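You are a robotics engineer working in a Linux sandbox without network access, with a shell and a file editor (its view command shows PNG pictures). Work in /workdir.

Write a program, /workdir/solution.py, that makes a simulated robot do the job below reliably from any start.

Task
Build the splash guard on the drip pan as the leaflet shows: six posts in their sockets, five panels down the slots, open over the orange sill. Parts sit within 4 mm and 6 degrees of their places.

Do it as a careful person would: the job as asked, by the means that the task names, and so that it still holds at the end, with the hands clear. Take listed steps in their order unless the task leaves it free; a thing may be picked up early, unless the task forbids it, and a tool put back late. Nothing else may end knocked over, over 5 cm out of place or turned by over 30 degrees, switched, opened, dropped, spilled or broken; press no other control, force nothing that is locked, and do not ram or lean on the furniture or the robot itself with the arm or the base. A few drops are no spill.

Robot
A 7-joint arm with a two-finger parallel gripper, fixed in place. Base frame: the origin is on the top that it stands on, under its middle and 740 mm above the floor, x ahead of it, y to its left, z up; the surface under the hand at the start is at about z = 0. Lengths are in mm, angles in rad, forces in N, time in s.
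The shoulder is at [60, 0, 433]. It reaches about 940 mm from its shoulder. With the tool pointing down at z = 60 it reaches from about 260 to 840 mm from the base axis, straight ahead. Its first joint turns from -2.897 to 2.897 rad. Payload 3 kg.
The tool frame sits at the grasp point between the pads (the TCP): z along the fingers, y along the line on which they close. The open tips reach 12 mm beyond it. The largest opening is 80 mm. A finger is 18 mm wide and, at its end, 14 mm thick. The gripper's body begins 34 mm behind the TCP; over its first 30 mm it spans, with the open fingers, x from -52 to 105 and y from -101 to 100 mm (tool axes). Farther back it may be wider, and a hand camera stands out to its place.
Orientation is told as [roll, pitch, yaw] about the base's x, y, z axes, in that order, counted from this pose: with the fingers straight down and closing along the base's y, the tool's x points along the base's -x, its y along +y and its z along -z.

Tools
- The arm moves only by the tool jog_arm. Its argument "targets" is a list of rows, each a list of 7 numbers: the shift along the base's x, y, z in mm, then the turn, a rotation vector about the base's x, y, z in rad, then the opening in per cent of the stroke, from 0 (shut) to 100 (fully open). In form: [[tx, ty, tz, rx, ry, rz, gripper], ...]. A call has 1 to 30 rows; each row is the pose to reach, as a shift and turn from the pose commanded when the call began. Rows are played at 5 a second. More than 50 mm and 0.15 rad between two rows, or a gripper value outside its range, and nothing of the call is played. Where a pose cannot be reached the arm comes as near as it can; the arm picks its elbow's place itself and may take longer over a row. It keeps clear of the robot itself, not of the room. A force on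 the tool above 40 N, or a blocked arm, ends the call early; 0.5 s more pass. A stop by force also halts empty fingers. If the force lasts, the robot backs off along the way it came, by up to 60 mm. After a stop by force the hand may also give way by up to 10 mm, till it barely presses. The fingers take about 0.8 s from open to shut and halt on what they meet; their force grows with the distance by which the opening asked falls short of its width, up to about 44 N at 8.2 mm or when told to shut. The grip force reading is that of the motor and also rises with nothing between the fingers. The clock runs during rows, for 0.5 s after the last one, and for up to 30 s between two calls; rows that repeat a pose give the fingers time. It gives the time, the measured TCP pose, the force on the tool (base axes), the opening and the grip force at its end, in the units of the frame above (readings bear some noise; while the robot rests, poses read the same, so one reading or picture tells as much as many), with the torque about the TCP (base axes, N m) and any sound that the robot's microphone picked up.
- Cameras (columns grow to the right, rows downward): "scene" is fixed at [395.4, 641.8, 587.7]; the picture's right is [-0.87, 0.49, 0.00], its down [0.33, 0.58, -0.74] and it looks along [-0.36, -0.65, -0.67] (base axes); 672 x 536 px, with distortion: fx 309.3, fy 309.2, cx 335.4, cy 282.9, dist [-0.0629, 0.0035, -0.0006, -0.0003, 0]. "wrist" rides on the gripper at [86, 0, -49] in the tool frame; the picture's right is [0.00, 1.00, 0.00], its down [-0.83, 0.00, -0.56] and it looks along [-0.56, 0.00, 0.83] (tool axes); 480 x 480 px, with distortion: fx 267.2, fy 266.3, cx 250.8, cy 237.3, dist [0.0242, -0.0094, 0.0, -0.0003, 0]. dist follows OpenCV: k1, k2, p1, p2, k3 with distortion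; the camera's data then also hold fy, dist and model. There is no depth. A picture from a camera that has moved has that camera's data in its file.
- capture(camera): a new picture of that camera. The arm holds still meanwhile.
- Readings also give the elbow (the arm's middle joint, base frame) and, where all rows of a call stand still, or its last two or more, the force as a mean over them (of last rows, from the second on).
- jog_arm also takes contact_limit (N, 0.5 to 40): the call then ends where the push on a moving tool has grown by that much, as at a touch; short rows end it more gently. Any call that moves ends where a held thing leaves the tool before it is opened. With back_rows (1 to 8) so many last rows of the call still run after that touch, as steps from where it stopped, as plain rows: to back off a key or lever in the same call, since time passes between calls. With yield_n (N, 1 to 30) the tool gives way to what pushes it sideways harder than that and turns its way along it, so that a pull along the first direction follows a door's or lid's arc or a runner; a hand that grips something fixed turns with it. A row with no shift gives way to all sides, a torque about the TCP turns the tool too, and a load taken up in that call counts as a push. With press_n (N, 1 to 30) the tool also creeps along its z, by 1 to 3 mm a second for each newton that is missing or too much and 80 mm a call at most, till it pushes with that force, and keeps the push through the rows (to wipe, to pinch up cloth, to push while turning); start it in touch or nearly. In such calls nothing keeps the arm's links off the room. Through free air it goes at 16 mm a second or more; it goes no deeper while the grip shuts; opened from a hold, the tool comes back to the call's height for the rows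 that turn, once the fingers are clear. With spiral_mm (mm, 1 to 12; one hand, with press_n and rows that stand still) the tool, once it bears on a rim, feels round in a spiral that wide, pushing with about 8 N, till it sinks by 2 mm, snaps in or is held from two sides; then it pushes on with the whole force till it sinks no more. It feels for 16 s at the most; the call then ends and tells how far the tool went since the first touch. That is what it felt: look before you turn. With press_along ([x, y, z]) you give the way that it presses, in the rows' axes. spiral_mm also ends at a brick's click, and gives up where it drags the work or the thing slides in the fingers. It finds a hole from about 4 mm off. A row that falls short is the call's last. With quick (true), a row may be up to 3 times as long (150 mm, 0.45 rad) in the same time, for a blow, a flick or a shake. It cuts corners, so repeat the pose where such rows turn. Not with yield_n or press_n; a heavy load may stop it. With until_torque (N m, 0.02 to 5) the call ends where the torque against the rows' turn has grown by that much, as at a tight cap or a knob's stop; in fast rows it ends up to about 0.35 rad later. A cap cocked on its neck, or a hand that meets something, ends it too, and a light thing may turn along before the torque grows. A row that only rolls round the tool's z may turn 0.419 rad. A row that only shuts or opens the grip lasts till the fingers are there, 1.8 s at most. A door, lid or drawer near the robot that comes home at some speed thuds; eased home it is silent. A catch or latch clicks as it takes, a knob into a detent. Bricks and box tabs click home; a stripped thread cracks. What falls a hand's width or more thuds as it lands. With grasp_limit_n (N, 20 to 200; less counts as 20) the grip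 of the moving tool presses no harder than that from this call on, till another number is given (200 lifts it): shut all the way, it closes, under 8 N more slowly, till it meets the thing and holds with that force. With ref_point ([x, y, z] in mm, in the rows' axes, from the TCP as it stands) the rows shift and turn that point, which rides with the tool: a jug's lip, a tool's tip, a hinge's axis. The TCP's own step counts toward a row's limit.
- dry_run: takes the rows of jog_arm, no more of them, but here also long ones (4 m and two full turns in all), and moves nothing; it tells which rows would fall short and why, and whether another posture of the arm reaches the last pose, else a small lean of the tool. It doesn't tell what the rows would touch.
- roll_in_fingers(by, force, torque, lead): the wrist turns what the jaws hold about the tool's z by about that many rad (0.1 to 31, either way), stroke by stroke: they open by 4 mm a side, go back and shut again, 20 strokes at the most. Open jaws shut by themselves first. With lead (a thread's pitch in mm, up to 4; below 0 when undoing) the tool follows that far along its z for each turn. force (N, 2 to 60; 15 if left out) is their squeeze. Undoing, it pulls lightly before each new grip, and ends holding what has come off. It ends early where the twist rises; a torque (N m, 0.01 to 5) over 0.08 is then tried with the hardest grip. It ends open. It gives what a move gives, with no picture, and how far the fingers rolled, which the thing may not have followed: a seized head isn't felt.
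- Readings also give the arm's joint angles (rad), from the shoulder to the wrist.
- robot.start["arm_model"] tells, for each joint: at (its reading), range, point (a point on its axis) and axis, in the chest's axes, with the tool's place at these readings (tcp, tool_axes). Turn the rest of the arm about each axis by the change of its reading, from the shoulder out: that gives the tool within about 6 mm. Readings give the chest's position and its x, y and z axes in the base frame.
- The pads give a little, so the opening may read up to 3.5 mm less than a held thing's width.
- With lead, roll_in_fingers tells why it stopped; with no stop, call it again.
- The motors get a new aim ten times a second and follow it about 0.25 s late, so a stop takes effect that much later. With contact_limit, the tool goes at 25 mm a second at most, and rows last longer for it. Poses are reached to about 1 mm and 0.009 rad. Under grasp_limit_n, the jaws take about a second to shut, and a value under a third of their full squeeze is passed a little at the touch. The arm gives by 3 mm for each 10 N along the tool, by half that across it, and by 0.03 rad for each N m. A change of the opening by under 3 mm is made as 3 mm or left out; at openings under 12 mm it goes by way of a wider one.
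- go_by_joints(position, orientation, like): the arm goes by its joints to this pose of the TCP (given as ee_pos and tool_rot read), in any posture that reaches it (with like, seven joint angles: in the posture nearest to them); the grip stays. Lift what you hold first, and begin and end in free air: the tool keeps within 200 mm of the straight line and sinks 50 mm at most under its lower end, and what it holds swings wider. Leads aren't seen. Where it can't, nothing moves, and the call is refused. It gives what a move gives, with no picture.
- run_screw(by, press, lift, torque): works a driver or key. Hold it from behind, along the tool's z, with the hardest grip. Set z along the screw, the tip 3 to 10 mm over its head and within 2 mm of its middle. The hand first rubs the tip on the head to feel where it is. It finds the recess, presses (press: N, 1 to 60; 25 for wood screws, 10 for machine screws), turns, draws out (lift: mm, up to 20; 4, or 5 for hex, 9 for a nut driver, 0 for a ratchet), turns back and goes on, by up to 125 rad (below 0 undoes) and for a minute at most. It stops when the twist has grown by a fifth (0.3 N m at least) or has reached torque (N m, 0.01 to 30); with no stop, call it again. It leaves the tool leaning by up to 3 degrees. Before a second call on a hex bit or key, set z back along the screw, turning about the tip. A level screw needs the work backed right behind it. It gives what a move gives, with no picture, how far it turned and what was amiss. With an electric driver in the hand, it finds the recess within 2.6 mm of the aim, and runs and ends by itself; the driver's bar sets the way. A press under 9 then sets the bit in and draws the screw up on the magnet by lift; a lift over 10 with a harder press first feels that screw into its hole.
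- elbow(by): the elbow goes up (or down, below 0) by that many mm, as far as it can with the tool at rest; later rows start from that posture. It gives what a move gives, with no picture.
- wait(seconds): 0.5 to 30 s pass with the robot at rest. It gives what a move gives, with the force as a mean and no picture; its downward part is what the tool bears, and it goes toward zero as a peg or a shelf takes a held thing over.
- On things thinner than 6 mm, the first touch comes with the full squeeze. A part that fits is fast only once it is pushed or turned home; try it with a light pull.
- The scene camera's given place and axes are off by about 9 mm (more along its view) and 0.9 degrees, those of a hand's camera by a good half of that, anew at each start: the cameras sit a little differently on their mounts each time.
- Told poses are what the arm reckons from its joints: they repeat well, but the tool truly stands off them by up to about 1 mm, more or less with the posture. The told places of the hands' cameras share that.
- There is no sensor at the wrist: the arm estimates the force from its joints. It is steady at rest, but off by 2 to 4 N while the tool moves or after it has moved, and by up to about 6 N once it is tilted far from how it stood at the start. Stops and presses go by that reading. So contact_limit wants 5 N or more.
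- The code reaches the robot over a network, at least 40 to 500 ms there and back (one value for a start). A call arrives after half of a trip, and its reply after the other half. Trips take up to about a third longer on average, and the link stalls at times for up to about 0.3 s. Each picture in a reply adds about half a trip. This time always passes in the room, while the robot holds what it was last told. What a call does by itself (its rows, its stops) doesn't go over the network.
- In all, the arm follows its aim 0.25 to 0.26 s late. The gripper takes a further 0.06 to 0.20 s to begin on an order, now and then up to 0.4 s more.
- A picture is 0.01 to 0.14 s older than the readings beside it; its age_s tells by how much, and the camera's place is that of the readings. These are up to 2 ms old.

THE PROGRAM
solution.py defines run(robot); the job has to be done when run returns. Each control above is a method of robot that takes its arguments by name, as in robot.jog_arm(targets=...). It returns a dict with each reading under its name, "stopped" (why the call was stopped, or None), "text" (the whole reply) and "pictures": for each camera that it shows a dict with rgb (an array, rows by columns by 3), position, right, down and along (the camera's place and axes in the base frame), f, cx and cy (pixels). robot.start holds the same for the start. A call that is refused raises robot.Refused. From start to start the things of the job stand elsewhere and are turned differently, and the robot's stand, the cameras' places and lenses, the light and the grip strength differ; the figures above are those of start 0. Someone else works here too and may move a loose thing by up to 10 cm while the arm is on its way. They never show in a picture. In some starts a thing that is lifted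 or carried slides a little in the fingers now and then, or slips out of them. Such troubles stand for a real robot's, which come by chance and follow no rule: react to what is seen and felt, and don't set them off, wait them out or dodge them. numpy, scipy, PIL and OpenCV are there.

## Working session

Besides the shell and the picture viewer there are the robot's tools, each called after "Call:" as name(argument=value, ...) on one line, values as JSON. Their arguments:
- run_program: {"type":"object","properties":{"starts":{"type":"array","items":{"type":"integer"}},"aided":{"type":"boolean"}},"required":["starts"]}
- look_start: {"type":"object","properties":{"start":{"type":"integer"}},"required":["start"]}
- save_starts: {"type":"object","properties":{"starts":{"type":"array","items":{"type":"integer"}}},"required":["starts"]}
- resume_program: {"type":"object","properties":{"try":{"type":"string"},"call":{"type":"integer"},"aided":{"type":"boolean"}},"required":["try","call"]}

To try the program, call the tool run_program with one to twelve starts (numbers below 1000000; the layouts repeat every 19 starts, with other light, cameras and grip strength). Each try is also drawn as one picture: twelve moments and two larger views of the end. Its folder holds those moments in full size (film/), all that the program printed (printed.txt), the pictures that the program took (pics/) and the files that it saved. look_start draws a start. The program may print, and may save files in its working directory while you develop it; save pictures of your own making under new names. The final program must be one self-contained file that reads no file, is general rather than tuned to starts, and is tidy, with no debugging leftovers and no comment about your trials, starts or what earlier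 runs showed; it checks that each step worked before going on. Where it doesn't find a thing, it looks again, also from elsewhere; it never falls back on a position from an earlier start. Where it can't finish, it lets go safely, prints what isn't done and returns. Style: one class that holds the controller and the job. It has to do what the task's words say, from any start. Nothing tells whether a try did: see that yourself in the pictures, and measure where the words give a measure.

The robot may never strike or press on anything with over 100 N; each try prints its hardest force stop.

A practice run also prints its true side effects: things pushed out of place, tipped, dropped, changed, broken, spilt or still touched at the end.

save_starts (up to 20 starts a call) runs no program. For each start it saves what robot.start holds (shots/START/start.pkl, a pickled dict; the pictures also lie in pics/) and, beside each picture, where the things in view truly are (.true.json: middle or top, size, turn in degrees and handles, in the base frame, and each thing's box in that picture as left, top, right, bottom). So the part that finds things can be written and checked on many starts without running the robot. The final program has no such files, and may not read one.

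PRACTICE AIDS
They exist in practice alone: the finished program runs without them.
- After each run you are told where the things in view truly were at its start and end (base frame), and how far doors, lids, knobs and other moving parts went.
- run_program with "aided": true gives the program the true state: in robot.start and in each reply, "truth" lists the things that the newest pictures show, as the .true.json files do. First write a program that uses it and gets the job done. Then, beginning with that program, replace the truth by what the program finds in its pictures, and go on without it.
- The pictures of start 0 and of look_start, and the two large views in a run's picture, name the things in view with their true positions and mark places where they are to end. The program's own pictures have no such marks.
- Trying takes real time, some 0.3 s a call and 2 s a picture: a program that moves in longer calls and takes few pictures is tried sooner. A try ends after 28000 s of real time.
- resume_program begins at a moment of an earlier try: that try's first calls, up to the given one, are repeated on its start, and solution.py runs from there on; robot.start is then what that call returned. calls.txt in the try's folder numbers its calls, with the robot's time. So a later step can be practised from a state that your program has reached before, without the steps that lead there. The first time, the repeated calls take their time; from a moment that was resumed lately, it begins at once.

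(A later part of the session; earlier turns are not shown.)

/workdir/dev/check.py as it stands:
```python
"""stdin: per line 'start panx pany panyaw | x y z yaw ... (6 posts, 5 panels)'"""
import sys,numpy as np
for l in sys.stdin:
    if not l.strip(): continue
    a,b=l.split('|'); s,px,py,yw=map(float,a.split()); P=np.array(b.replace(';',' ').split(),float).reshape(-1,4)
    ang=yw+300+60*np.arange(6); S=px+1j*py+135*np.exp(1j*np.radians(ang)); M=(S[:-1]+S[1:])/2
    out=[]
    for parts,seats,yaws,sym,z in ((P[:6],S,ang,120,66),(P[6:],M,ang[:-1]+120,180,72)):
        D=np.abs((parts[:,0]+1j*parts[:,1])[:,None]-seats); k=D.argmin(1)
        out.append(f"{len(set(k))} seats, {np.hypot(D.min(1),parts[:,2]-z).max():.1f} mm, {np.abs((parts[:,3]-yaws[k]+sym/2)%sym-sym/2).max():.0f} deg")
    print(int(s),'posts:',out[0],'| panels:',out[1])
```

```bash
cd /workdir && python3 dev/check.py <<'EOF'
1031 335 -186 98|442 -104 66 157;460 -238 66 -143;353 -320 66 158;317 -53 66 98;210 -135 66 37;228 -269 66 98;380 -79 72 -23;264 -94 72 -143;219 -203 72 97;406 -279 72 -142;291 -295 72 158
1032 445 58 46|315 91 66 46;352 -39 66 106;482 -72 66 166;408 188 66 -14;540 155 66 -74;577 25 66 -14;474 172 72 166;362 140 72 46;334 26 72 -74;558 90 72 -74;417 -56 72 166
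1033 401 -185 -2|473 -71 66 58;536 -189 66 -122;465 -304 66 178;338 -66 66 118;266 -180 66 178;329 -299 66 -122;405 -68 72 178;505 -130 72 -62;302 -123 72 -122;297 -239 72 118;500 -247 72 -122
1034 476 152 -64|342 161 66 56;400 40 66 115;535 30 66 176;417 273 66 -124;552 263 66 -64;610 142 66 -4;380 218 72 -124;485 268 72 -4;582 202 72 -64;468 35 72 -4;573 86 72 -124
1036 356 -239 -95|245 -162 66 25;233 -296 66 85;344 -374 66 144;368 -105 66 85;478 -183 66 -95;466 -317 66 -35;424 -144 72 -35;473 -250 72 -95;307 -134 72 25;289 -335 72 145;405 -346 72 -155
1037 529 84 -135|399 118 66 46;435 -12 66 105;660 49 66 -135;494 214 66 -135;625 180 66 -75;565 -47 66 -75;559 197 72 -15;500 -30 72 165;417 54 72 -75;643 115 72 -75;613 1 72 -135
1038 495 64 33|489 199 66 -147;609 138 66 153;616 3 66 -147;375 126 66 153;382 -9 66 -147;501 -70 66 -87;432 162 72 -147;549 168 72 -27;379 59 72 -87;441 -39 72 153;613 70 72 -87
1039 497 154 52|363 173 66 52;413 47 66 -128;547 28 66 172;446 279 66 -128;580 260 66 -68;630 135 66 -8;404 226 72 -128;513 270 72 -8;388 110 72 -68;605 198 72 -68;480 38 72 -8
1040 384 73 -54|250 60 66 66;329 -50 66 126;463 -36 66 -174;306 183 66 -114;440 196 66 -55;519 86 66 6;373 190 72 -174;480 141 72 -54;278 121 72 -114;396 -43 72 -174;491 26 72 -115
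1041 487 166 123|352 160 66 63;425 46 66 -118;560 52 66 -177;414 280 66 -117;549 286 66 -57;622 172 66 2;384 220 72 -117;482 283 72 3;388 103 72 -58;493 49 72 2;591 112 72 -117
1042 433 -196 87|320 -123 66 27;314 -258 66 -153;427 -331 66 147;440 -61 66 87;554 -134 66 -93;547 -269 66 -33;498 -98 72 -33;380 -92 72 -153;317 -190 72 -93;371 -295 72 -33;487 -300 72 -153
EOF
cat runs/076_start1035/printed.txt; ls runs/076_start1035; ls runs/076_start1035/pics | wc -l; sed -n 150,290p runs/076_start1035/calls.txt | cut -c1-170
```

```text
1031 posts: 6 seats, 1.4 mm, 1 deg | panels: 5 seats, 1.8 mm, 1 deg
1032 posts: 6 seats, 1.2 mm, 0 deg | panels: 5 seats, 1.4 mm, 0 deg
1033 posts: 6 seats, 0.7 mm, 0 deg | panels: 5 seats, 1.2 mm, 0 deg
1034 posts: 6 seats, 1.1 mm, 1 deg | panels: 5 seats, 1.6 mm, 0 deg
1036 posts: 6 seats, 1.1 mm, 1 deg | panels: 5 seats, 1.2 mm, 0 deg
1037 posts: 6 seats, 1.6 mm, 1 deg | panels: 5 seats, 1.7 mm, 0 deg
1038 posts: 6 seats, 1.3 mm, 0 deg | panels: 5 seats, 1.5 mm, 0 deg
1039 posts: 6 seats, 1.1 mm, 0 deg | panels: 5 seats, 0.9 mm, 0 deg
1040 posts: 6 seats, 1.6 mm, 1 deg | panels: 5 seats, 1.6 mm, 1 deg
1041 posts: 6 seats, 1.1 mm, 1 deg | panels: 5 seats, 1.5 mm, 1 deg
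1042 posts: 6 seats, 1.5 mm, 0 deg | panels: 5 seats, 1.9 mm, 0 deg
Setback: the panel does not enter its seat.
Setback: the pan is not where it was.
Setback: the pan is not where it was.
Setback: the pan is not where it was.
Setback: the pan is not where it was.
Setback: the pan is not where it was.
Setback: the pan is not where it was.
Setback: the panel is not seen in its seat.
Setback: a panel is not to be found.
Setback: a panel is not to be found.
Setback: a panel is not to be found.
Setback: a panel is not to be found.
Setback: a panel is not to be found.
Setback: a panel is not to be found.
Setback: a panel is not to be found.
Setback: a panel is not to be found.
Setback: the arm was blocked (arm near the robot's body); the commanded pose is now the measured one.
Setback: a panel is not to be found.
Setback: a panel is not to be found.
Setback: a panel is not to be found.
Not done: not in place: panel 1.
calls.txt
film
film.png
pics
printed.txt
solution.py
1192
150 219.9 s go_by_joints
151 220.0 s dry_run
152 221.4 s jog_arm
153 221.5 s capture
154 223.2 s jog_arm
155 225.4 s jog_arm
156 226.6 s jog_arm
157 228.4 s jog_arm
158 228.5 s capture
159 231.2 s go_by_joints
160 231.4 s dry_run
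161 232.6 s jog_arm
162 232.7 s capture
163 234.8 s jog_arm
164 240.2 s jog_arm
165 242.1 s jog_arm
166 244.1 s jog_arm
167 244.3 s capture
168 248.7 s go_by_joints
169 248.8 s dry_run
170 250.2 s jog_arm
171 250.3 s capture
172 252.0 s jog_arm
173 254.4 s jog_arm
174 255.6 s jog_arm
175 257.4 s jog_arm
176 257.5 s capture
177 260.2 s go_by_joints
178 260.5 s dry_run
179 261.7 s jog_arm
180 261.8 s capture
181 264.0 s jog_arm
182 269.6 s jog_arm
183 271.0 s jog_arm
184 273.0 s jog_arm
185 273.1 s capture
186 277.4 s go_by_joints
187 277.5 s dry_run
188 278.9 s jog_arm
189 279.1 s capture
190 280.9 s jog_arm
191 283.3 s jog_arm
192 284.7 s jog_arm
193 286.8 s jog_arm
194 286.9 s capture
195 289.9 s go_by_joints
196 290.0 s dry_run
197 291.2 s jog_arm
198 291.4 s capture
199 293.4 s jog_arm
200 299.2 s jog_arm
201 300.4 s jog_arm
202 302.4 s jog_arm
203 302.5 s capture
204 306.8 s go_by_joints
205 306.9 s dry_run
206 308.4 s jog_arm
207 308.5 s capture
208 310.4 s jog_arm
209 312.7 s jog_arm
210 314.1 s jog_arm
211 316.2 s jog_arm
212 316.3 s capture
213 318.0 s go_by_joints
214 318.1 s dry_run
215 319.4 s jog_arm
216 319.5 s capture
217 321.2 s jog_arm
218 321.3 s capture
219 322.9 s jog_arm
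220 323.0 s capture
221 325.2 s jog_arm
222 326.4 s jog_arm
223 327.5 s jog_arm
224 328.7 s jog_arm
225 330.1 s jog_arm
226 330.2 s capture
227 332.4 s jog_arm
228 333.6 s jog_arm
229 334.6 s jog_arm
230 335.8 s jog_arm
231 337.2 s jog_arm
232 337.3 s capture
233 339.5 s jog_arm
234 340.8 s jog_arm
235 341.9 s jog_arm
236 343.1 s jog_arm
237 344.5 s jog_arm
238 344.6 s capture
239 346.8 s jog_arm
240 348.1 s jog_arm
241 349.2 s jog_arm
242 350.6 s jog_arm
243 352.0 s jog_arm
244 352.1 s capture
245 354.4 s jog_arm
246 355.8 s jog_arm
247 356.8 s jog_arm
248 358.3 s jog_arm
249 359.7 s jog_arm
250 359.8 s capture
251 361.9 s jog_arm
252 363.4 s jog_arm
253 364.4 s jog_arm
254 365.8 s jog_arm
255 367.2 s jog_arm
256 367.3 s capture
257 369.4 s jog_arm
258 371.0 s jog_arm
259 372.3 s jog_arm
260 373.7 s jog_arm
261 375.1 s jog_arm
262 375.2 s capture
263 377.4 s jog_arm
264 378.9 s jog_arm
265 379.9 s jog_arm
266 381.2 s jog_arm
267 382.1 s jog_arm
268 384.5 s go_by_joints
269 384.7 s capture
270 387.2 s go_by_joints
271 387.3 s dry_run
272 389.3 s jog_arm
273 389.4 s capture
274 391.6 s jog_arm
275 393.1 s jog_arm
276 394.2 s jog_arm
277 395.6 s jog_arm
278 397.1 s jog_arm
279 397.2 s capture
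280 399.4 s jog_arm
281 401.1 s jog_arm
282 402.2 s jog_arm
283 403.6 s jog_arm
284 405.0 s jog_arm
285 405.1 s capture
286 407.2 s jog_arm
287 409.0 s jog_arm
288 410.1 s jog_arm
289 411.5 s jog_arm
290 412.9 s jog_arm
```

View /workdir/runs/076_start1035/film.png

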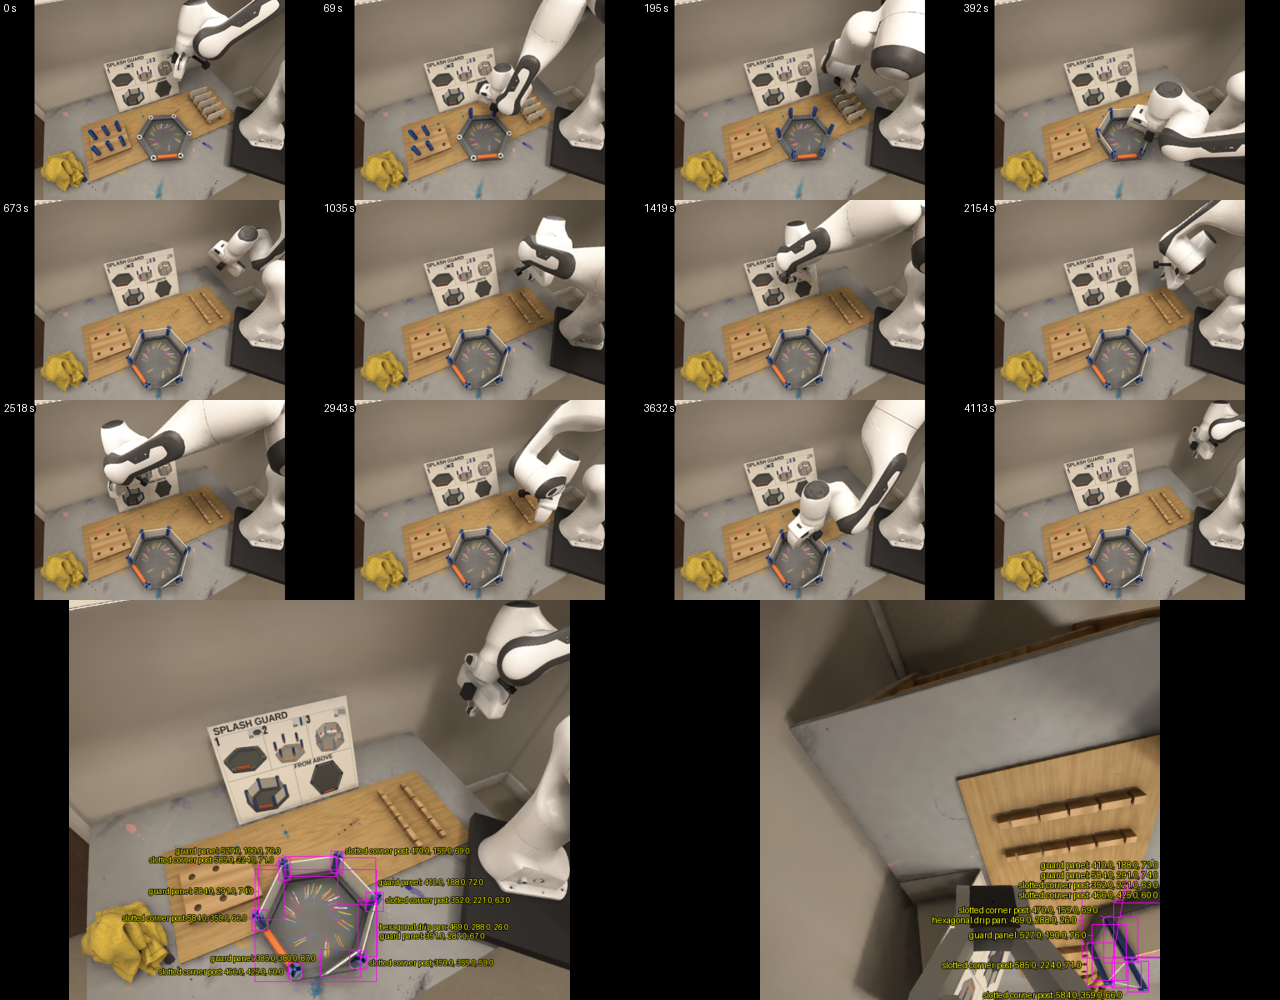

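```bash
cd /workdir && ls runs/076_start1035/pics | grep png | sed -n 50,110p | tr '\n' ' '; ls dev
```

```text
1095_wrist.png 1097_wrist.png 1099_wrist.png 1101_wrist.png 1103_wrist.png 1105_wrist.png 1107_wrist.png 1109_wrist.png 110_wrist.png 1111_wrist.png 1114_wrist.png 1116_wrist.png 1119_wrist.png 1121_wrist.png 1123_wrist.png 1127_wrist.png 1129_wrist.png 1131_wrist.png 1133_wrist.png 1135_wrist.png 1139_wrist.png 1142_wrist.png 1144_wrist.png 1146_wrist.png 1149_wrist.png 1154_wrist.png 1156_wrist.png 1158_wrist.png 1160_wrist.png 1162_wrist.png 1164_wrist.png 1166_wrist.png 1168_wrist.png 116_wrist.png 1170_wrist.png 1172_wrist.png 1174_wrist.png 1176_wrist.png 1178_wrist.png 1180_wrist.png 1182_wrist.png 1184_wrist.png 1186_wrist.png 1188_wrist.png 1191_wrist.png 1193_wrist.png 1195_wrist.png 1198_wrist.png 1200_wrist.png 1202_wrist.png 1204_wrist.png 1206_wrist.png 1208_wrist.png 1210_wrist.png 1212_wrist.png 1214_wrist.png 1216_wrist.png 1218_wrist.png 1220_wrist.png 1222_wrist.png 1224_wrist.png ba.py
ba0.py
base.py
both.py
br.sh
build.sh
calls.py
cam.py
check.py
e1.py
e2.py
e3.py
e4.py
e5.py
e6.py
e7.py
ed.py
footer.py
h4.py
heldpics.py
holders.pkl
inject.py
job1.py
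kin.py
ld.py
mk.py
mk_fset.py
mk_pset.py
mont.py
off.py
old_21_held.py
ov.py
p1.py
p2.py
pset.pkl
r1024.sh
refs.py
replay.py
room.py
sim.py
slides.py
slips.py
t1.py
t_aim.py
t_corner.py
t_drag.py
t_elbow.py
t_face.py
t_fallen.py
t_first.py
t_first2.py
t_first3.py
t_fmark.py
t_fs.py
t_held.py
t_held2.py
t_inpan.py
t_off.py
t_pan.py
t_pinch.py
t_plan.py
t_post.py
t_post2.py
t_post3.py
t_ref.py
t_reseat.py
t_sph.py
t_views.py
tr.py
tri.py
wrap.py
x_moved.py
x_putback.py
xbase.py
```

```bash
cd /workdir && cat src/23_held.py src/25_kinds.py
```

```text
# ---------------------------------------------------------------- a part in the fingers
# A silhouette is a list of features that count equally; a feature is a list of edges that all have to show.

def post_silhouette(eye):
    """A post as seen from above and aside: its flanks, the near rim of its shoulder and its top."""
    facing = math.atan2(eye[1], eye[0])
    grazing = math.acos(min(POST_RADIUS / np.hypot(*eye[:2]), 1.0))
    flanks = [segment(POST_RADIUS * heading(angle) - 28 * UP, POST_RADIUS * heading(angle) - (POST_BODY - 2) * UP,
                      heading(angle), 14) for angle in (facing - grazing, facing + grazing)]
    angles = facing + np.linspace(-1.15, 1.15, 25)
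    shoulder = arc(POST_RADIUS, angles[np.abs((angles + np.pi / 3) % (2 * np.pi / 3) - np.pi / 3) > 0.36], -POST_BODY)
    return [[np.concatenate(flanks)], [shoulder], [POST_TOP[::2]]]


def panel_silhouette(eye):
    """The strip that a panel's narrow faces show to an eye in its plane: its long sides, its ends and its bends."""
    half = np.array([(PANEL_LENGTH / 2, 0, PANEL_CHAMFER - PANEL_HEIGHT), (PANEL_LENGTH / 2, 0, -PANEL_CHAMFER),
                     (EDGE_HALF, 0, 0)])
    corners = np.vstack([half * (-1, 1, 1), half[::-1]])
    bearings = np.arctan2(corners[:, 0] - eye[0], eye[2] - corners[:, 2])
    corners = corners[bearings.argmin():bearings.argmax() + 1]
    rim = np.concatenate([np.linspace(a, b, 50) for a, b in zip(corners, corners[1:])])
    bearings = np.arctan2(rim[:, 0] - eye[0], eye[2] - rim[:, 2])
    side = np.array([0.0, 1.0, 0.0])

    def flanks(first, last, count):
        wanted = np.linspace(first, last, count)
        points = np.stack([np.interp(wanted, bearings, coordinate) for coordinate in rim.T], 1)
        tangents = np.c_[np.cos(wanted), 0 * wanted, np.sin(wanted)]
        return [outline(points + way * side * PANEL_THICK / 2, tangents, way * side) for way in (-1, 1)]

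    def across(corner):
        return segment(corner - 0.8 * side, corner + 0.8 * side, (1, 0, 0), 3)

    first, last = bearings[[0, -1]]
    bends = [across(corner) for corner in corners[1:-1] if np.linalg.norm(corner - eye) < 110]
    return [flanks(first + 0.05, last - 0.05, 24), flanks(first + 0.012, first + 0.04, 4) + [across(corners[0])],
            flanks(last - 0.04, last - 0.012, 4) + [across(corners[-1])]] + ([[np.concatenate(bends)]] if bends else [])


def face_silhouette(eye):
    """The face that a panel turns to the eye."""
    face = shifted(PANEL_LYING, (0, np.sign(eye[1]) * PANEL_THICK / 2, 0))
    return [[moved(face, edge)] for edge in (np.concatenate(PANEL_RIM[::2]), PANEL_RIM[1], PANEL_RIM[3])]


def fit_held(view, kind, held):
    """A part's frame in the tool's after it may have slid between the pads, and how clearly (0 to 1) it shows there."""
    image = np.log(cv2.GaussianBlur(view.rgb, (0, 0), 0.8) + 15)
    features = [[moved(held, edge) for edge in feature]
                for feature in kind.silhouette(apply(inverse(view.tool @ held), view.frame[:3, 3]))]
    features = features[:1] + [feature for feature in features[1:]
                               if in_picture(view, project(view, apply(view.tool, feature[-1][:, 0])), 6).any()]
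    edges = [edge for feature in features for edge in feature]
    edge, spread = np.concatenate(edges), np.array(kind.slack)

    def marks(slides, reach):
        spins, shifts = view.tool[:3, :3] @ turn(slides[:, 3:]), apply(view.tool, slides[:, :3])
        on, along = (project(view, points @ spins.transpose(0, 2, 1) + shifts[:, None])
                     for points in (edge[:, 0], edge[:, 0] + 0.1 * edge[:, 1]))
        across = reach * (along - on)[..., ::-1] * (1, -1) / (np.linalg.norm(along - on, axis=2, keepdims=True) + 1e-9)
        steps = np.linalg.norm(sample(image, on - across) - sample(image, on + across), axis=2)
        means = edge_means(steps / (steps + kind.contrast), edges)
        return np.minimum.reduceat(means, np.cumsum([0] + [len(feature) for feature in features[:-1]]), axis=1).mean(1)

    random, kept = np.random.default_rng(0), np.zeros((1, 6))
    for width, count, reach in ((1.0, 16000, 3.0), (0.25, 6000, 2.5), (0.1, 3000, 2.0),
                                (0.04, 1500, 1.5), (0.02, 1000, 1.5)):
        scatter = width * spread * random.normal(size=(count, 6)) * random.uniform(0.1, 1.3, (count, 1))
        trials = np.vstack([kept, kept[random.integers(len(kept), size=count)] + scatter])
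        kept = trials[np.argsort(0.05 * np.linalg.norm(trials / spread, axis=1) - marks(trials, reach))[:50]]
    tool, _ = fit_edges(view, view.rgb, edge, nudged(view.tool, kept[0]),
                        (0.7, 0.5, 0.7, 0.01, 0.007, 0.004), (1.5,), 1.2)
    return inverse(view.tool) @ tool @ held, marks(kept[:1], 1.5)[0]


def locate_disc(view, frame, half):
    """The frame of the empty socket that shows within half of the given one, or None."""
    grid = plan_grid(frame, half + 16, half + 16, 1.0)
    for spot in peaks(disc_scores(view, grid, 1.0)[16:-16, 16:-16], 1, 0.35, 1):
        disc, borne = fit_edges(view, view.gray, disc_samples([0]) - outline(SOCKET_PLACES[0], 0, 0),
                                pose(grid[16:-16, 16:-16][spot], frame[:3, :3]),
                                (2, 2, 0.01, 1e-4, 1e-4, 1e-4), (2.5, 1.5), 3)
        if borne.mean() > 0.7:
            return disc
    return None


def locate_post(view, frame, half):
    """The frame of the post whose top shows within half of the given one, or None."""
    for top, _ in spot_post_tops(view, frame[:3, 3], half, 1):
        top, share = fit_post_top(view, top)
        if share > 0.5:
            return min((top @ third for third in THIRDS), key=lambda turned: gap(turned, frame)[1])
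    return None


def locate_panel(view, frame, half):
    """The frame of the panel whose top edge shows within half of the given one's line, or None."""
    for top, mark in spot_panel_tops(view, frame, 1, half, 1):
        top, share = fit_panel_top(view, top)
        if share > 0.5 and mark > 0.5:
            return shifted(top, top[:3, 0] * ((frame[:3, 3] - top[:3, 3]) @ top[:3, 0]))
    return None


def shows_pan(view, frame):
    """Whether the view bears the pan's frame out, by a socket or a post at most of its corners."""
    return sum(locate_disc(view, frame @ socket, 5) is not None
               or locate_post(view, frame @ socket @ pose(UP * POST_BODY), 5) is not None for socket in SOCKETS) > 3


def standing_posts(view, centre):
    tops = [fit_post_top(view, top) for top, _ in spot_post_tops(view, centre, 190, 10)]
    return [top for top, share in tops if share > 0.5]


def standing_panels(view, rack):
    tops = [fit_panel_top(view, top) for top, mark in spot_panel_tops(view, rack, 40, 140, 7) if mark > 0.5]
    return [top for top, share in tops if share > 0.8 and abs((inverse(rack) @ top)[0, 3]) < 35]


# ---------------------------------------------------------------- the kinds of part
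# turns: the part's symmetries. grasps: tool frames in the part's frame. points, corners: its upper body and its ends.
# entry: how deep it goes into its seat. drops: from how high it may be let go. hover, step_back, step_aside: from
# where the seat is sighted. slack: how it may slide in the fingers. store: the box round its full stock.
# stock: the frames of the parts that stand ready, or None till they are looked for. placed: the filled seats.

def post_kind():
    styles = [(yaw, tilt) for tilt in np.radians([0, 12, -12, 22, -22, 32, 42]) for yaw in (np.pi / 3, 0.0)]
    ring = POST_RADIUS * heading(np.arange(8) * np.pi / 4)
    return Record(name="post", turns=THIRDS, thickness=2 * POST_RADIUS, opening=44.0, entry=POST_FOOT,
                  seats=[socket @ pose(UP * POST_BODY) for socket in SOCKETS],
                  grasps=[third @ hand_pose(-12 * UP, yaw, tilt) for yaw, tilt in styles for third in THIRDS],
                  grasp_costs=np.repeat([6 * abs(tilt) + 2 * (tilt < 0) + 0.5 * (yaw == 0) for yaw, tilt in styles], 3),
                  points=np.vstack([ring - depth * UP for depth in (0, 20, 40, 60, 80)]),
                  corners=np.array([0 * UP, -2 * POST_HALF * UP]),
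                  drops=(0.0,), hover=62.0, step_back=30.0, step_aside=0.0,
                  dithers=[(0, 0), (0, 0), (1.5, 0), (-0.8, 1.3), (-0.8, -1.3)], press_at=(0, 0),
                  locate=locate_post, silhouette=post_silhouette, contrast=0.5, slack=(4, 0.5, 4, 0.004, 0.07, 0.003),
                  lying=POST_LYING, is_round=True, extent=(45, 0, 0), rim=POST_RIM, channel="is_blue", rim_contrast=0.6,
                  store=[(-382, -62, 0), (-228, 52, HOLDER_TOP_Z)], stock=None, placed=set())


def panel_kind():
    styles = [(0, 0), (12, 0), (-18, 0), (34, 0), (-34, 0), (18, 15), (34, 15), (18, 30), (34, 30), (34, 42),
              (52, 32), (52, 44), (59, 45), (54, 55), (-57, 0)]
    middles = (SOCKET_PLACES[:-1] + SOCKET_PLACES[1:]) / 2
    return Record(name="panel", turns=HALVES, thickness=PANEL_THICK, opening=26.0, entry=POST_BODY,
                  seats=[upright(middle + UP * PANEL_HEIGHT, (k + 2) * np.pi / 3) for k, middle in enumerate(middles)],
                  grasps=[half @ hand_pose((offset, 0, -6 if offset > 55 else -9), 0.0, math.radians(tilt))
                          for offset, tilt in styles for half in HALVES],
                  grasp_costs=np.repeat([abs(offset) / 12 + tilt / 10 for offset, tilt in styles], 2),
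                  points=np.array(list(product(np.linspace(-0.5, 0.5, 11) * PANEL_LENGTH, [0], (0, -20, -40, -60)))),
                  corners=np.array([(end * PANEL_LENGTH / 2, 0, -z) for end in (-1, 1) for z in (0, PANEL_HEIGHT)]),
                  drops=(0.0, 10.0, 20.0, 30.0), hover=107.0, step_back=0.0, step_aside=40.0,
                  dithers=[(0, 0), (0, 0), (2, 0), (-2, 0), (0, 2), (0, -2), (4, 0), (-4, 0)], press_at=(0, 35, -35, 0),
                  locate=locate_panel, silhouette=panel_silhouette, contrast=0.15,
                  slack=(4, 0.5, 4, 0.004, 0.07, 0.003),
                  lying=PANEL_LYING, is_round=False, extent=(PANEL_LENGTH / 2, PANEL_HEIGHT / 2, 0), rim=PANEL_RIM,
                  channel="pale", rim_contrast=0.12,
                  store=[(237, -120, 0), (363, 112, RACK_TOP_Z)], stock=None, placed=set())


def pinched_kind(panels):
    """A panel that is held across its long edges, with the fingers pointing at its face."""
    upside_down = pose(-PANEL_HEIGHT * UP, turn([np.pi, 0, 0]))
    return Record(**{**vars(panels), "turns": HALVES + [half @ upside_down for half in HALVES],
                     "thickness": PANEL_HEIGHT - 1, "drops": (44.0, 52.0, 60.0, 68.0), "step_aside": 0.0,
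                     "silhouette": face_silhouette, "slack": (4, 0.5, 2, 0.03, 0.06, 0.01)})
```

```bash
cd /workdir && cat dev/mont.py dev/ld.py; cat runs/076_start1035/pics/216_wrist.json
```

```text
import sys,numpy as np,cv2
def mont(ims,cols,out,scale=1):
    ims=[cv2.resize(i,None,fx=scale,fy=scale,interpolation=cv2.INTER_CUBIC if scale>1 else cv2.INTER_AREA) for i in ims]
    h=max(i.shape[0] for i in ims); w=max(i.shape[1] for i in ims)
    rows=(len(ims)+cols-1)//cols
    M=np.zeros((rows*h,cols*w,3),np.uint8)
    for k,i in enumerate(ims): M[k//cols*h:k//cols*h+i.shape[0],k%cols*w:k%cols*w+i.shape[1]]=i
    cv2.imwrite(out,M)
if __name__=='__main__':
    mont([cv2.imread(f) for f in sys.argv[4:]],int(sys.argv[2]),sys.argv[1],float(sys.argv[3]))
import pickle,sys,glob
sys.path.insert(0,'/workdir/dev')
from mont import mont
exec(''.join(open(f).read() for f in sorted(glob.glob('/workdir/src/[12]*.py'))))
np.set_printoptions(suppress=True,precision=2,linewidth=200)
def tool_of(r): return pose(r["ee_pos"], Rotation.from_euler("xyz", r["tool_rot"]).as_matrix() @ DOWNWARD)
def rundir(run,start=None): return glob.glob(f'/workdir/runs/{int(run):03d}_start{"*" if start is None else start}')[0]
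def load(run,start=None):
    L=pickle.load(open(rundir(run,start)+'/log.pkl','rb'))
    for _,_,r in L:
        for p in (r.get('pictures') or {}).values():
            if p['rgb'].ndim<3: p['rgb']=cv2.imdecode(p['rgb'],1)
    return L
def mount_of(run,start=None):
    l=[l for l in open(rundir(run,start)+'/printed.txt') if l.startswith('mount')][0]
    return np.array(eval(l[l.index('['):l.index(']')+1]))
def shots(L):
    out={}; last=L[0][2]
    for n,(name,kw,r) in enumerate(L):
        if 'ee_pos' in r: last=r
        if name=='capture': out[n]=(r['pictures'][kw['camera']],tool_of(last),last['gripper_width'],r.get('truth'))
    return out
def bgr(pic,g=1.3): return np.clip(pic['rgb'][:,:,::-1].astype(float)*g,0,255).astype(np.uint8).copy()

def mnt(L): return inverse(tool_of(L[0][2]))@camera_frame(L[0][2]['pictures']['wrist'])
def calib(run,start):
    """mount error and pan by the present fit_mount, on the run's first four wrist views after the start"""
    L=load(run,start); S=shots(L); l=[l for l in open(rundir(run,start)+'/printed.txt') if l.startswith('mount')][0]
    w=l[l.index(']')+1:].replace('[','').replace(']','').split(); pan=upright([float(x) for x in w[:3]],np.radians(float(w[3])))
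    n0=[n for n in S if n+6 in S and n+2 in S and n+4 in S and abs(L[n-1][2]['joint angles'][0]-L[n+5][2]['joint angles'][0])<0.3][0]
    return fit_mount([make_view(S[n][0],mnt(L)) for n in range(n0,n0+7,2)],pan)
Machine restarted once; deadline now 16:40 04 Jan
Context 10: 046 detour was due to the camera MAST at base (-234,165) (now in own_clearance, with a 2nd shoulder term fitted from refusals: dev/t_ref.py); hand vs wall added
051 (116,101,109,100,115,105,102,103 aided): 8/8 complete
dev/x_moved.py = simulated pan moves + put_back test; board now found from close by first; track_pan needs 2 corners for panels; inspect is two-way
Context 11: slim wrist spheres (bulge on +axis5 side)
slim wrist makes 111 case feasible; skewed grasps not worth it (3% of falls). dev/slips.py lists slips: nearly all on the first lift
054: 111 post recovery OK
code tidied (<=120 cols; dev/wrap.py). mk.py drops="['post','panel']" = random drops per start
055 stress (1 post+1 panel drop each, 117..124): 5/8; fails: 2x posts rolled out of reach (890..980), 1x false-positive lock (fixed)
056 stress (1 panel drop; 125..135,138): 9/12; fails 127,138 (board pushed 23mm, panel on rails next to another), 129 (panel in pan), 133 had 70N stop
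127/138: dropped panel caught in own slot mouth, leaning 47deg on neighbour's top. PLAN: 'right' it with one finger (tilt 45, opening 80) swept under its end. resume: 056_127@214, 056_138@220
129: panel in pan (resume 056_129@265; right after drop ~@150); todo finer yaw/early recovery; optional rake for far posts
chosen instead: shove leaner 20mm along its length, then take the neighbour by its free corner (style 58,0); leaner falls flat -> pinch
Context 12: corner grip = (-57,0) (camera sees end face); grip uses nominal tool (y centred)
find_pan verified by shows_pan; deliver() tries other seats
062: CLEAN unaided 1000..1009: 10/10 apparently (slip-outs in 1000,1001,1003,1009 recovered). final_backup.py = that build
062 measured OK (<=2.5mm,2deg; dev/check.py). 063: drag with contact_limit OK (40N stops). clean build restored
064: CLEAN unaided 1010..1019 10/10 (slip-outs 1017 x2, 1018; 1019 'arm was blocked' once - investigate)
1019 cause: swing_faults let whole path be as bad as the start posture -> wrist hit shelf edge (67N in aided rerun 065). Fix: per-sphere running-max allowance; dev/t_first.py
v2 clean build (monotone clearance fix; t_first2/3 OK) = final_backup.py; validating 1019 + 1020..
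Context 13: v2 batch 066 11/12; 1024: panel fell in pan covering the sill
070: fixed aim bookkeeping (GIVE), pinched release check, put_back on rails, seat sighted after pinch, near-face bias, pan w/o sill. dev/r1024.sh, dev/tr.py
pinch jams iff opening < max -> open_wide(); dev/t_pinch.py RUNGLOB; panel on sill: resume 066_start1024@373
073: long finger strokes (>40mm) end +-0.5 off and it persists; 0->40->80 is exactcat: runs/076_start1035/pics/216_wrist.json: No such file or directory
```

```bash
cd /workdir && python3 - <<'EOF'
from PIL import Image, ImageDraw
import glob,os
ns=sorted(int(os.path.basename(f).split('_')[0]) for f in glob.glob('runs/076_start1035/pics/*_wrist.png'))
print([n for n in ns if 190<n<520])
sel=[207,212,216,218,220,226]
im=Image.new('RGB',(480*3,480*2))
for i,n in enumerate(sel):
    a=Image.open(f'runs/076_start1035/pics/{n:03d}_wrist.png').convert('RGB'); ImageDraw.Draw(a).text((5,5),str(n),fill='red'); im.paste(a,(480*(i%3),480*(i//3)))
im.save('m1035a.png')
EOF
```

```text
[192, 197, 202, 207, 211, 217, 222, 227, 231, 237, 241, 247, 251, 253, 255, 261, 268, 274, 281, 287, 293, 300, 307, 311, 318, 324, 331, 338, 341, 345, 353, 356, 360, 368, 371, 375, 381, 384, 389, 395, 398, 400, 404, 411, 414, 418, 420, 426, 428, 435, 437, 443, 445, 470, 472, 474, 476, 479, 481, 483, 485, 487, 491, 493, 495, 497, 501]Traceback (most recent call last):
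  File "<stdin>", line 8, in <module>
    fp = builtins.open(filename, "rb")
FileNotFoundError: [Errno 2] No such file or directory: 'runs/076_start1035/pics/212_wrist.png'
```

View /workdir/m1035a.png

```text
The path /workdir/m1035a.png does not exist. Please provide a valid path.
```

```bash
cd /workdir; cat > dev/pics.py <<'EOF'
"""python3 dev/pics.py RUNDIR out.png cols call call ... : montage of the captures at these call numbers"""
import sys,glob,os
from PIL import Image, ImageDraw
def picmap(d):
    fs=sorted(glob.glob(d+'/pics/*.png'),key=lambda f:int(os.path.basename(f).split('_')[0]))
    fs=[f for f in fs if int(os.path.basename(f).split('_')[0])>0]
    caps=[int(l.split()[0]) for l in open(d+'/calls.txt') if 'capture' in l]
    return dict(zip(caps,fs))
if __name__=='__main__':
    d,out,cols=sys.argv[1],sys.argv[2],int(sys.argv[3]); M=picmap(d); sel=[int(x) for x in sys.argv[4:]]
    im=Image.new('RGB',(480*cols,480*((len(sel)+cols-1)//cols)))
    for i,n in enumerate(sel):
        a=Image.open(M[n]).convert('RGB'); ImageDraw.Draw(a).text((5,5),str(n),fill='red'); im.paste(a,(480*(i%cols),480*(i//cols)))
    im.save(out); print([(n,os.path.basename(M[n])) for n in sel])
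EOF
python3 dev/pics.py runs/076_start1035 m1035a.png 3 207 212 216 218 220 226; ls runs/076_start1035/pics | grep -v png | head -3
```

```text
[(207, '241_wrist.png'), (212, '247_wrist.png'), (216, '251_wrist.png'), (218, '253_wrist.png'), (220, '255_wrist.png'), (226, '261_wrist.png')]
000_scene.json
000_wrist.json
001_wrist.json
```

View /workdir/m1035a.png

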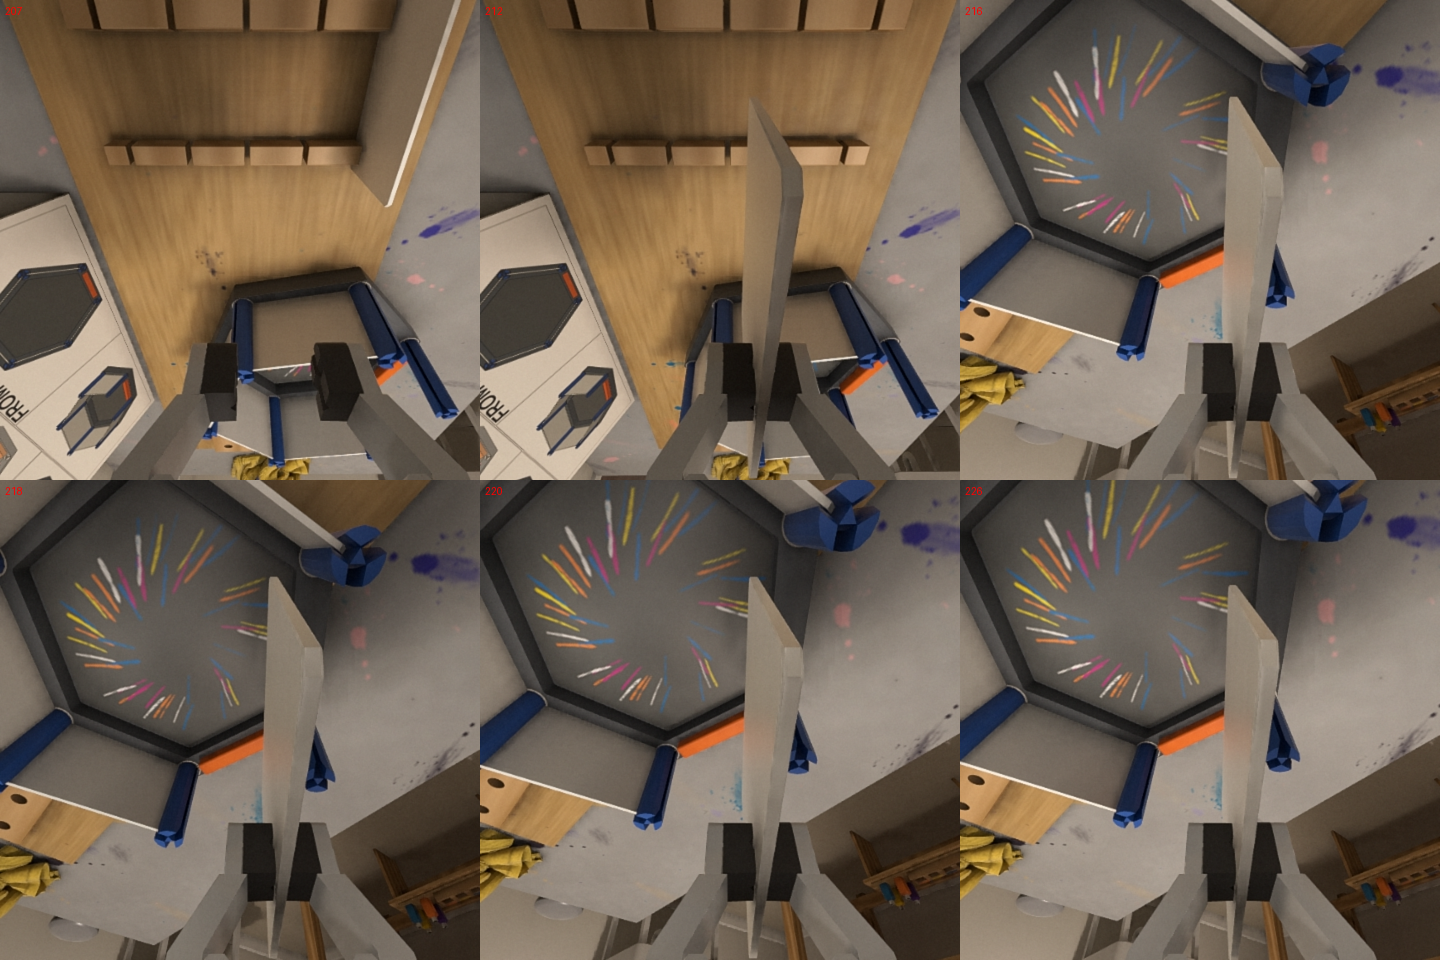

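```bash
cd /workdir && python3 dev/pics.py runs/076_start1035 m1035b.png 3 158 162 176 180 194 198; cat runs/076_start1035/pics/251_wrist.json; cat src/20_vision.py | head -80
```

```text
[(158, '187_wrist.png'), (162, '192_wrist.png'), (176, '207_wrist.png'), (180, '211_wrist.png'), (194, '227_wrist.png'), (198, '231_wrist.png')]
{"position": [402.7, 91.8, 258.7], "right": [-0.9977, 0.0665, 0.0012], "down": [0.056, 0.8292, 0.5562], "along": [0.0359, 0.555, -0.8311], "f": 267.2, "cx": 250.8, "cy": 237.3, "fy": 266.3, "dist": [0.0242, -0.0094, 0.0, -0.0003, 0], "model": "radial", "age_s": 0.015}# ---------------------------------------------------------------- pictures

def camera_frame(picture):
    axes = np.c_[picture["right"], picture["down"], picture["along"]]
    return pose(picture["position"], Rotation.from_matrix(axes).as_matrix())


def make_view(picture, mount=np.eye(4), mount_error=np.zeros(6)):
    """A picture with the frames of its camera and of what carries it, and the channels that tell the parts apart."""
    rgb, told = picture["rgb"].astype(np.float32), camera_frame(picture)
    fx, fy = picture["f"], picture.get("fy", picture["f"])
    matrix = np.array([[fx, 0, picture["cx"]], [0, fy, picture["cy"]], [0, 0, 1]])
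    red, green, blue = np.moveaxis(rgb, 2, 0)
    is_blue = ((blue > 1.25 * red + 4) & (blue > 1.15 * green + 2)).astype(np.float32)
    return Record(told=told, frame=nudged(told, mount_error), tool=told @ inverse(mount), matrix=matrix,
                  distortion=np.array(picture.get("dist", np.zeros(5)), float), rgb=rgb, gray=rgb.mean(2),
                  blue=blue - 0.75 * red, white=np.log(0.7 * blue + 0.3 * green + 10),
                  pale=np.log(blue + 10) - 0.55 * np.log(red + 10) - 0.5 * is_blue, is_blue=is_blue,
                  is_orange=((red > 1.55 * green + 6) & (red > 2.2 * blue) & (red > 60)).astype(np.float32))


def project(view, points):
    local = (np.asarray(points, float) - view.frame[:3, 3]) @ view.frame[:3, :3]
    depth = np.maximum(local[..., 2], 1e-3)
    x, y = local[..., 0] / depth, local[..., 1] / depth
    r2 = np.minimum(x * x + y * y, 3.0)
    k1, k2, p1, p2, k3 = view.distortion
    radial = 1 + r2 * (k1 + r2 * (k2 + r2 * k3))
    u = x * radial + 2 * p1 * x * y + p2 * (r2 + 2 * x * x)
    v = y * radial + p1 * (r2 + 2 * y * y) + 2 * p2 * x * y
    return np.stack([view.matrix[0, 0] * u + view.matrix[0, 2], view.matrix[1, 1] * v + view.matrix[1, 2]], -1)


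def in_picture(view, pixels, border=3):
    size = np.array(view.gray.shape[::-1])
    return ((pixels > border) & (pixels < size - 1 - border)).all(-1)


def sample(image, pixels):
    """The image's values at a table of pixels."""
    pixels = pixels.astype(np.float32)
    return cv2.remap(image, pixels[..., 0], pixels[..., 1], cv2.INTER_LINEAR, borderMode=cv2.BORDER_REPLICATE)


def plan_grid(frame, half_x, half_y, step):
    """Points of the frame's x-y plane, laid out as a picture."""
    x, y = np.meshgrid(np.arange(-half_x, half_x + step / 2, step), np.arange(-half_y, half_y + step / 2, step))
    return apply(frame, np.stack([x, y, np.zeros_like(x)], -1))


def rectify(view, image, grid):
    """The image as it lies on the grid's points, and where it covers them."""
    pixels = project(view, grid)
    return sample(image, pixels), in_picture(view, pixels, 1)


def match(image, template, floor):
    """Normalised correlation at each pixel; the floor keeps flat regions from scoring."""
    template = (template - template.mean()) / template.std()
    mean = cv2.blur(image, template.shape[::-1])
    variance = np.maximum(cv2.blur(image * image, template.shape[::-1]) - mean * mean, 0)
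    return cv2.filter2D(image, -1, (template / template.size).astype(np.float32)) / np.sqrt(variance + floor ** 2)


def peaks(score, spacing, least, most):
    """The best local maxima, as (row, column)."""
    score, found = score.copy(), []
    while len(found) < most and score.max() > least:
        row, column = np.unravel_index(score.argmax(), score.shape)
        found.append((row, column))
        cv2.circle(score, (int(column), int(row)), int(spacing), -1, -1)
    return found


def outline(points, tangents, outwards):
    """Samples of an edge: where it is, how it runs and which way leads from its bright side to its dark side."""
    return np.stack(np.broadcast_arrays(points, tangents, outwards), -2).reshape(-1, 3, 3).astype(float)


def segment(a, b, outward, count):
```

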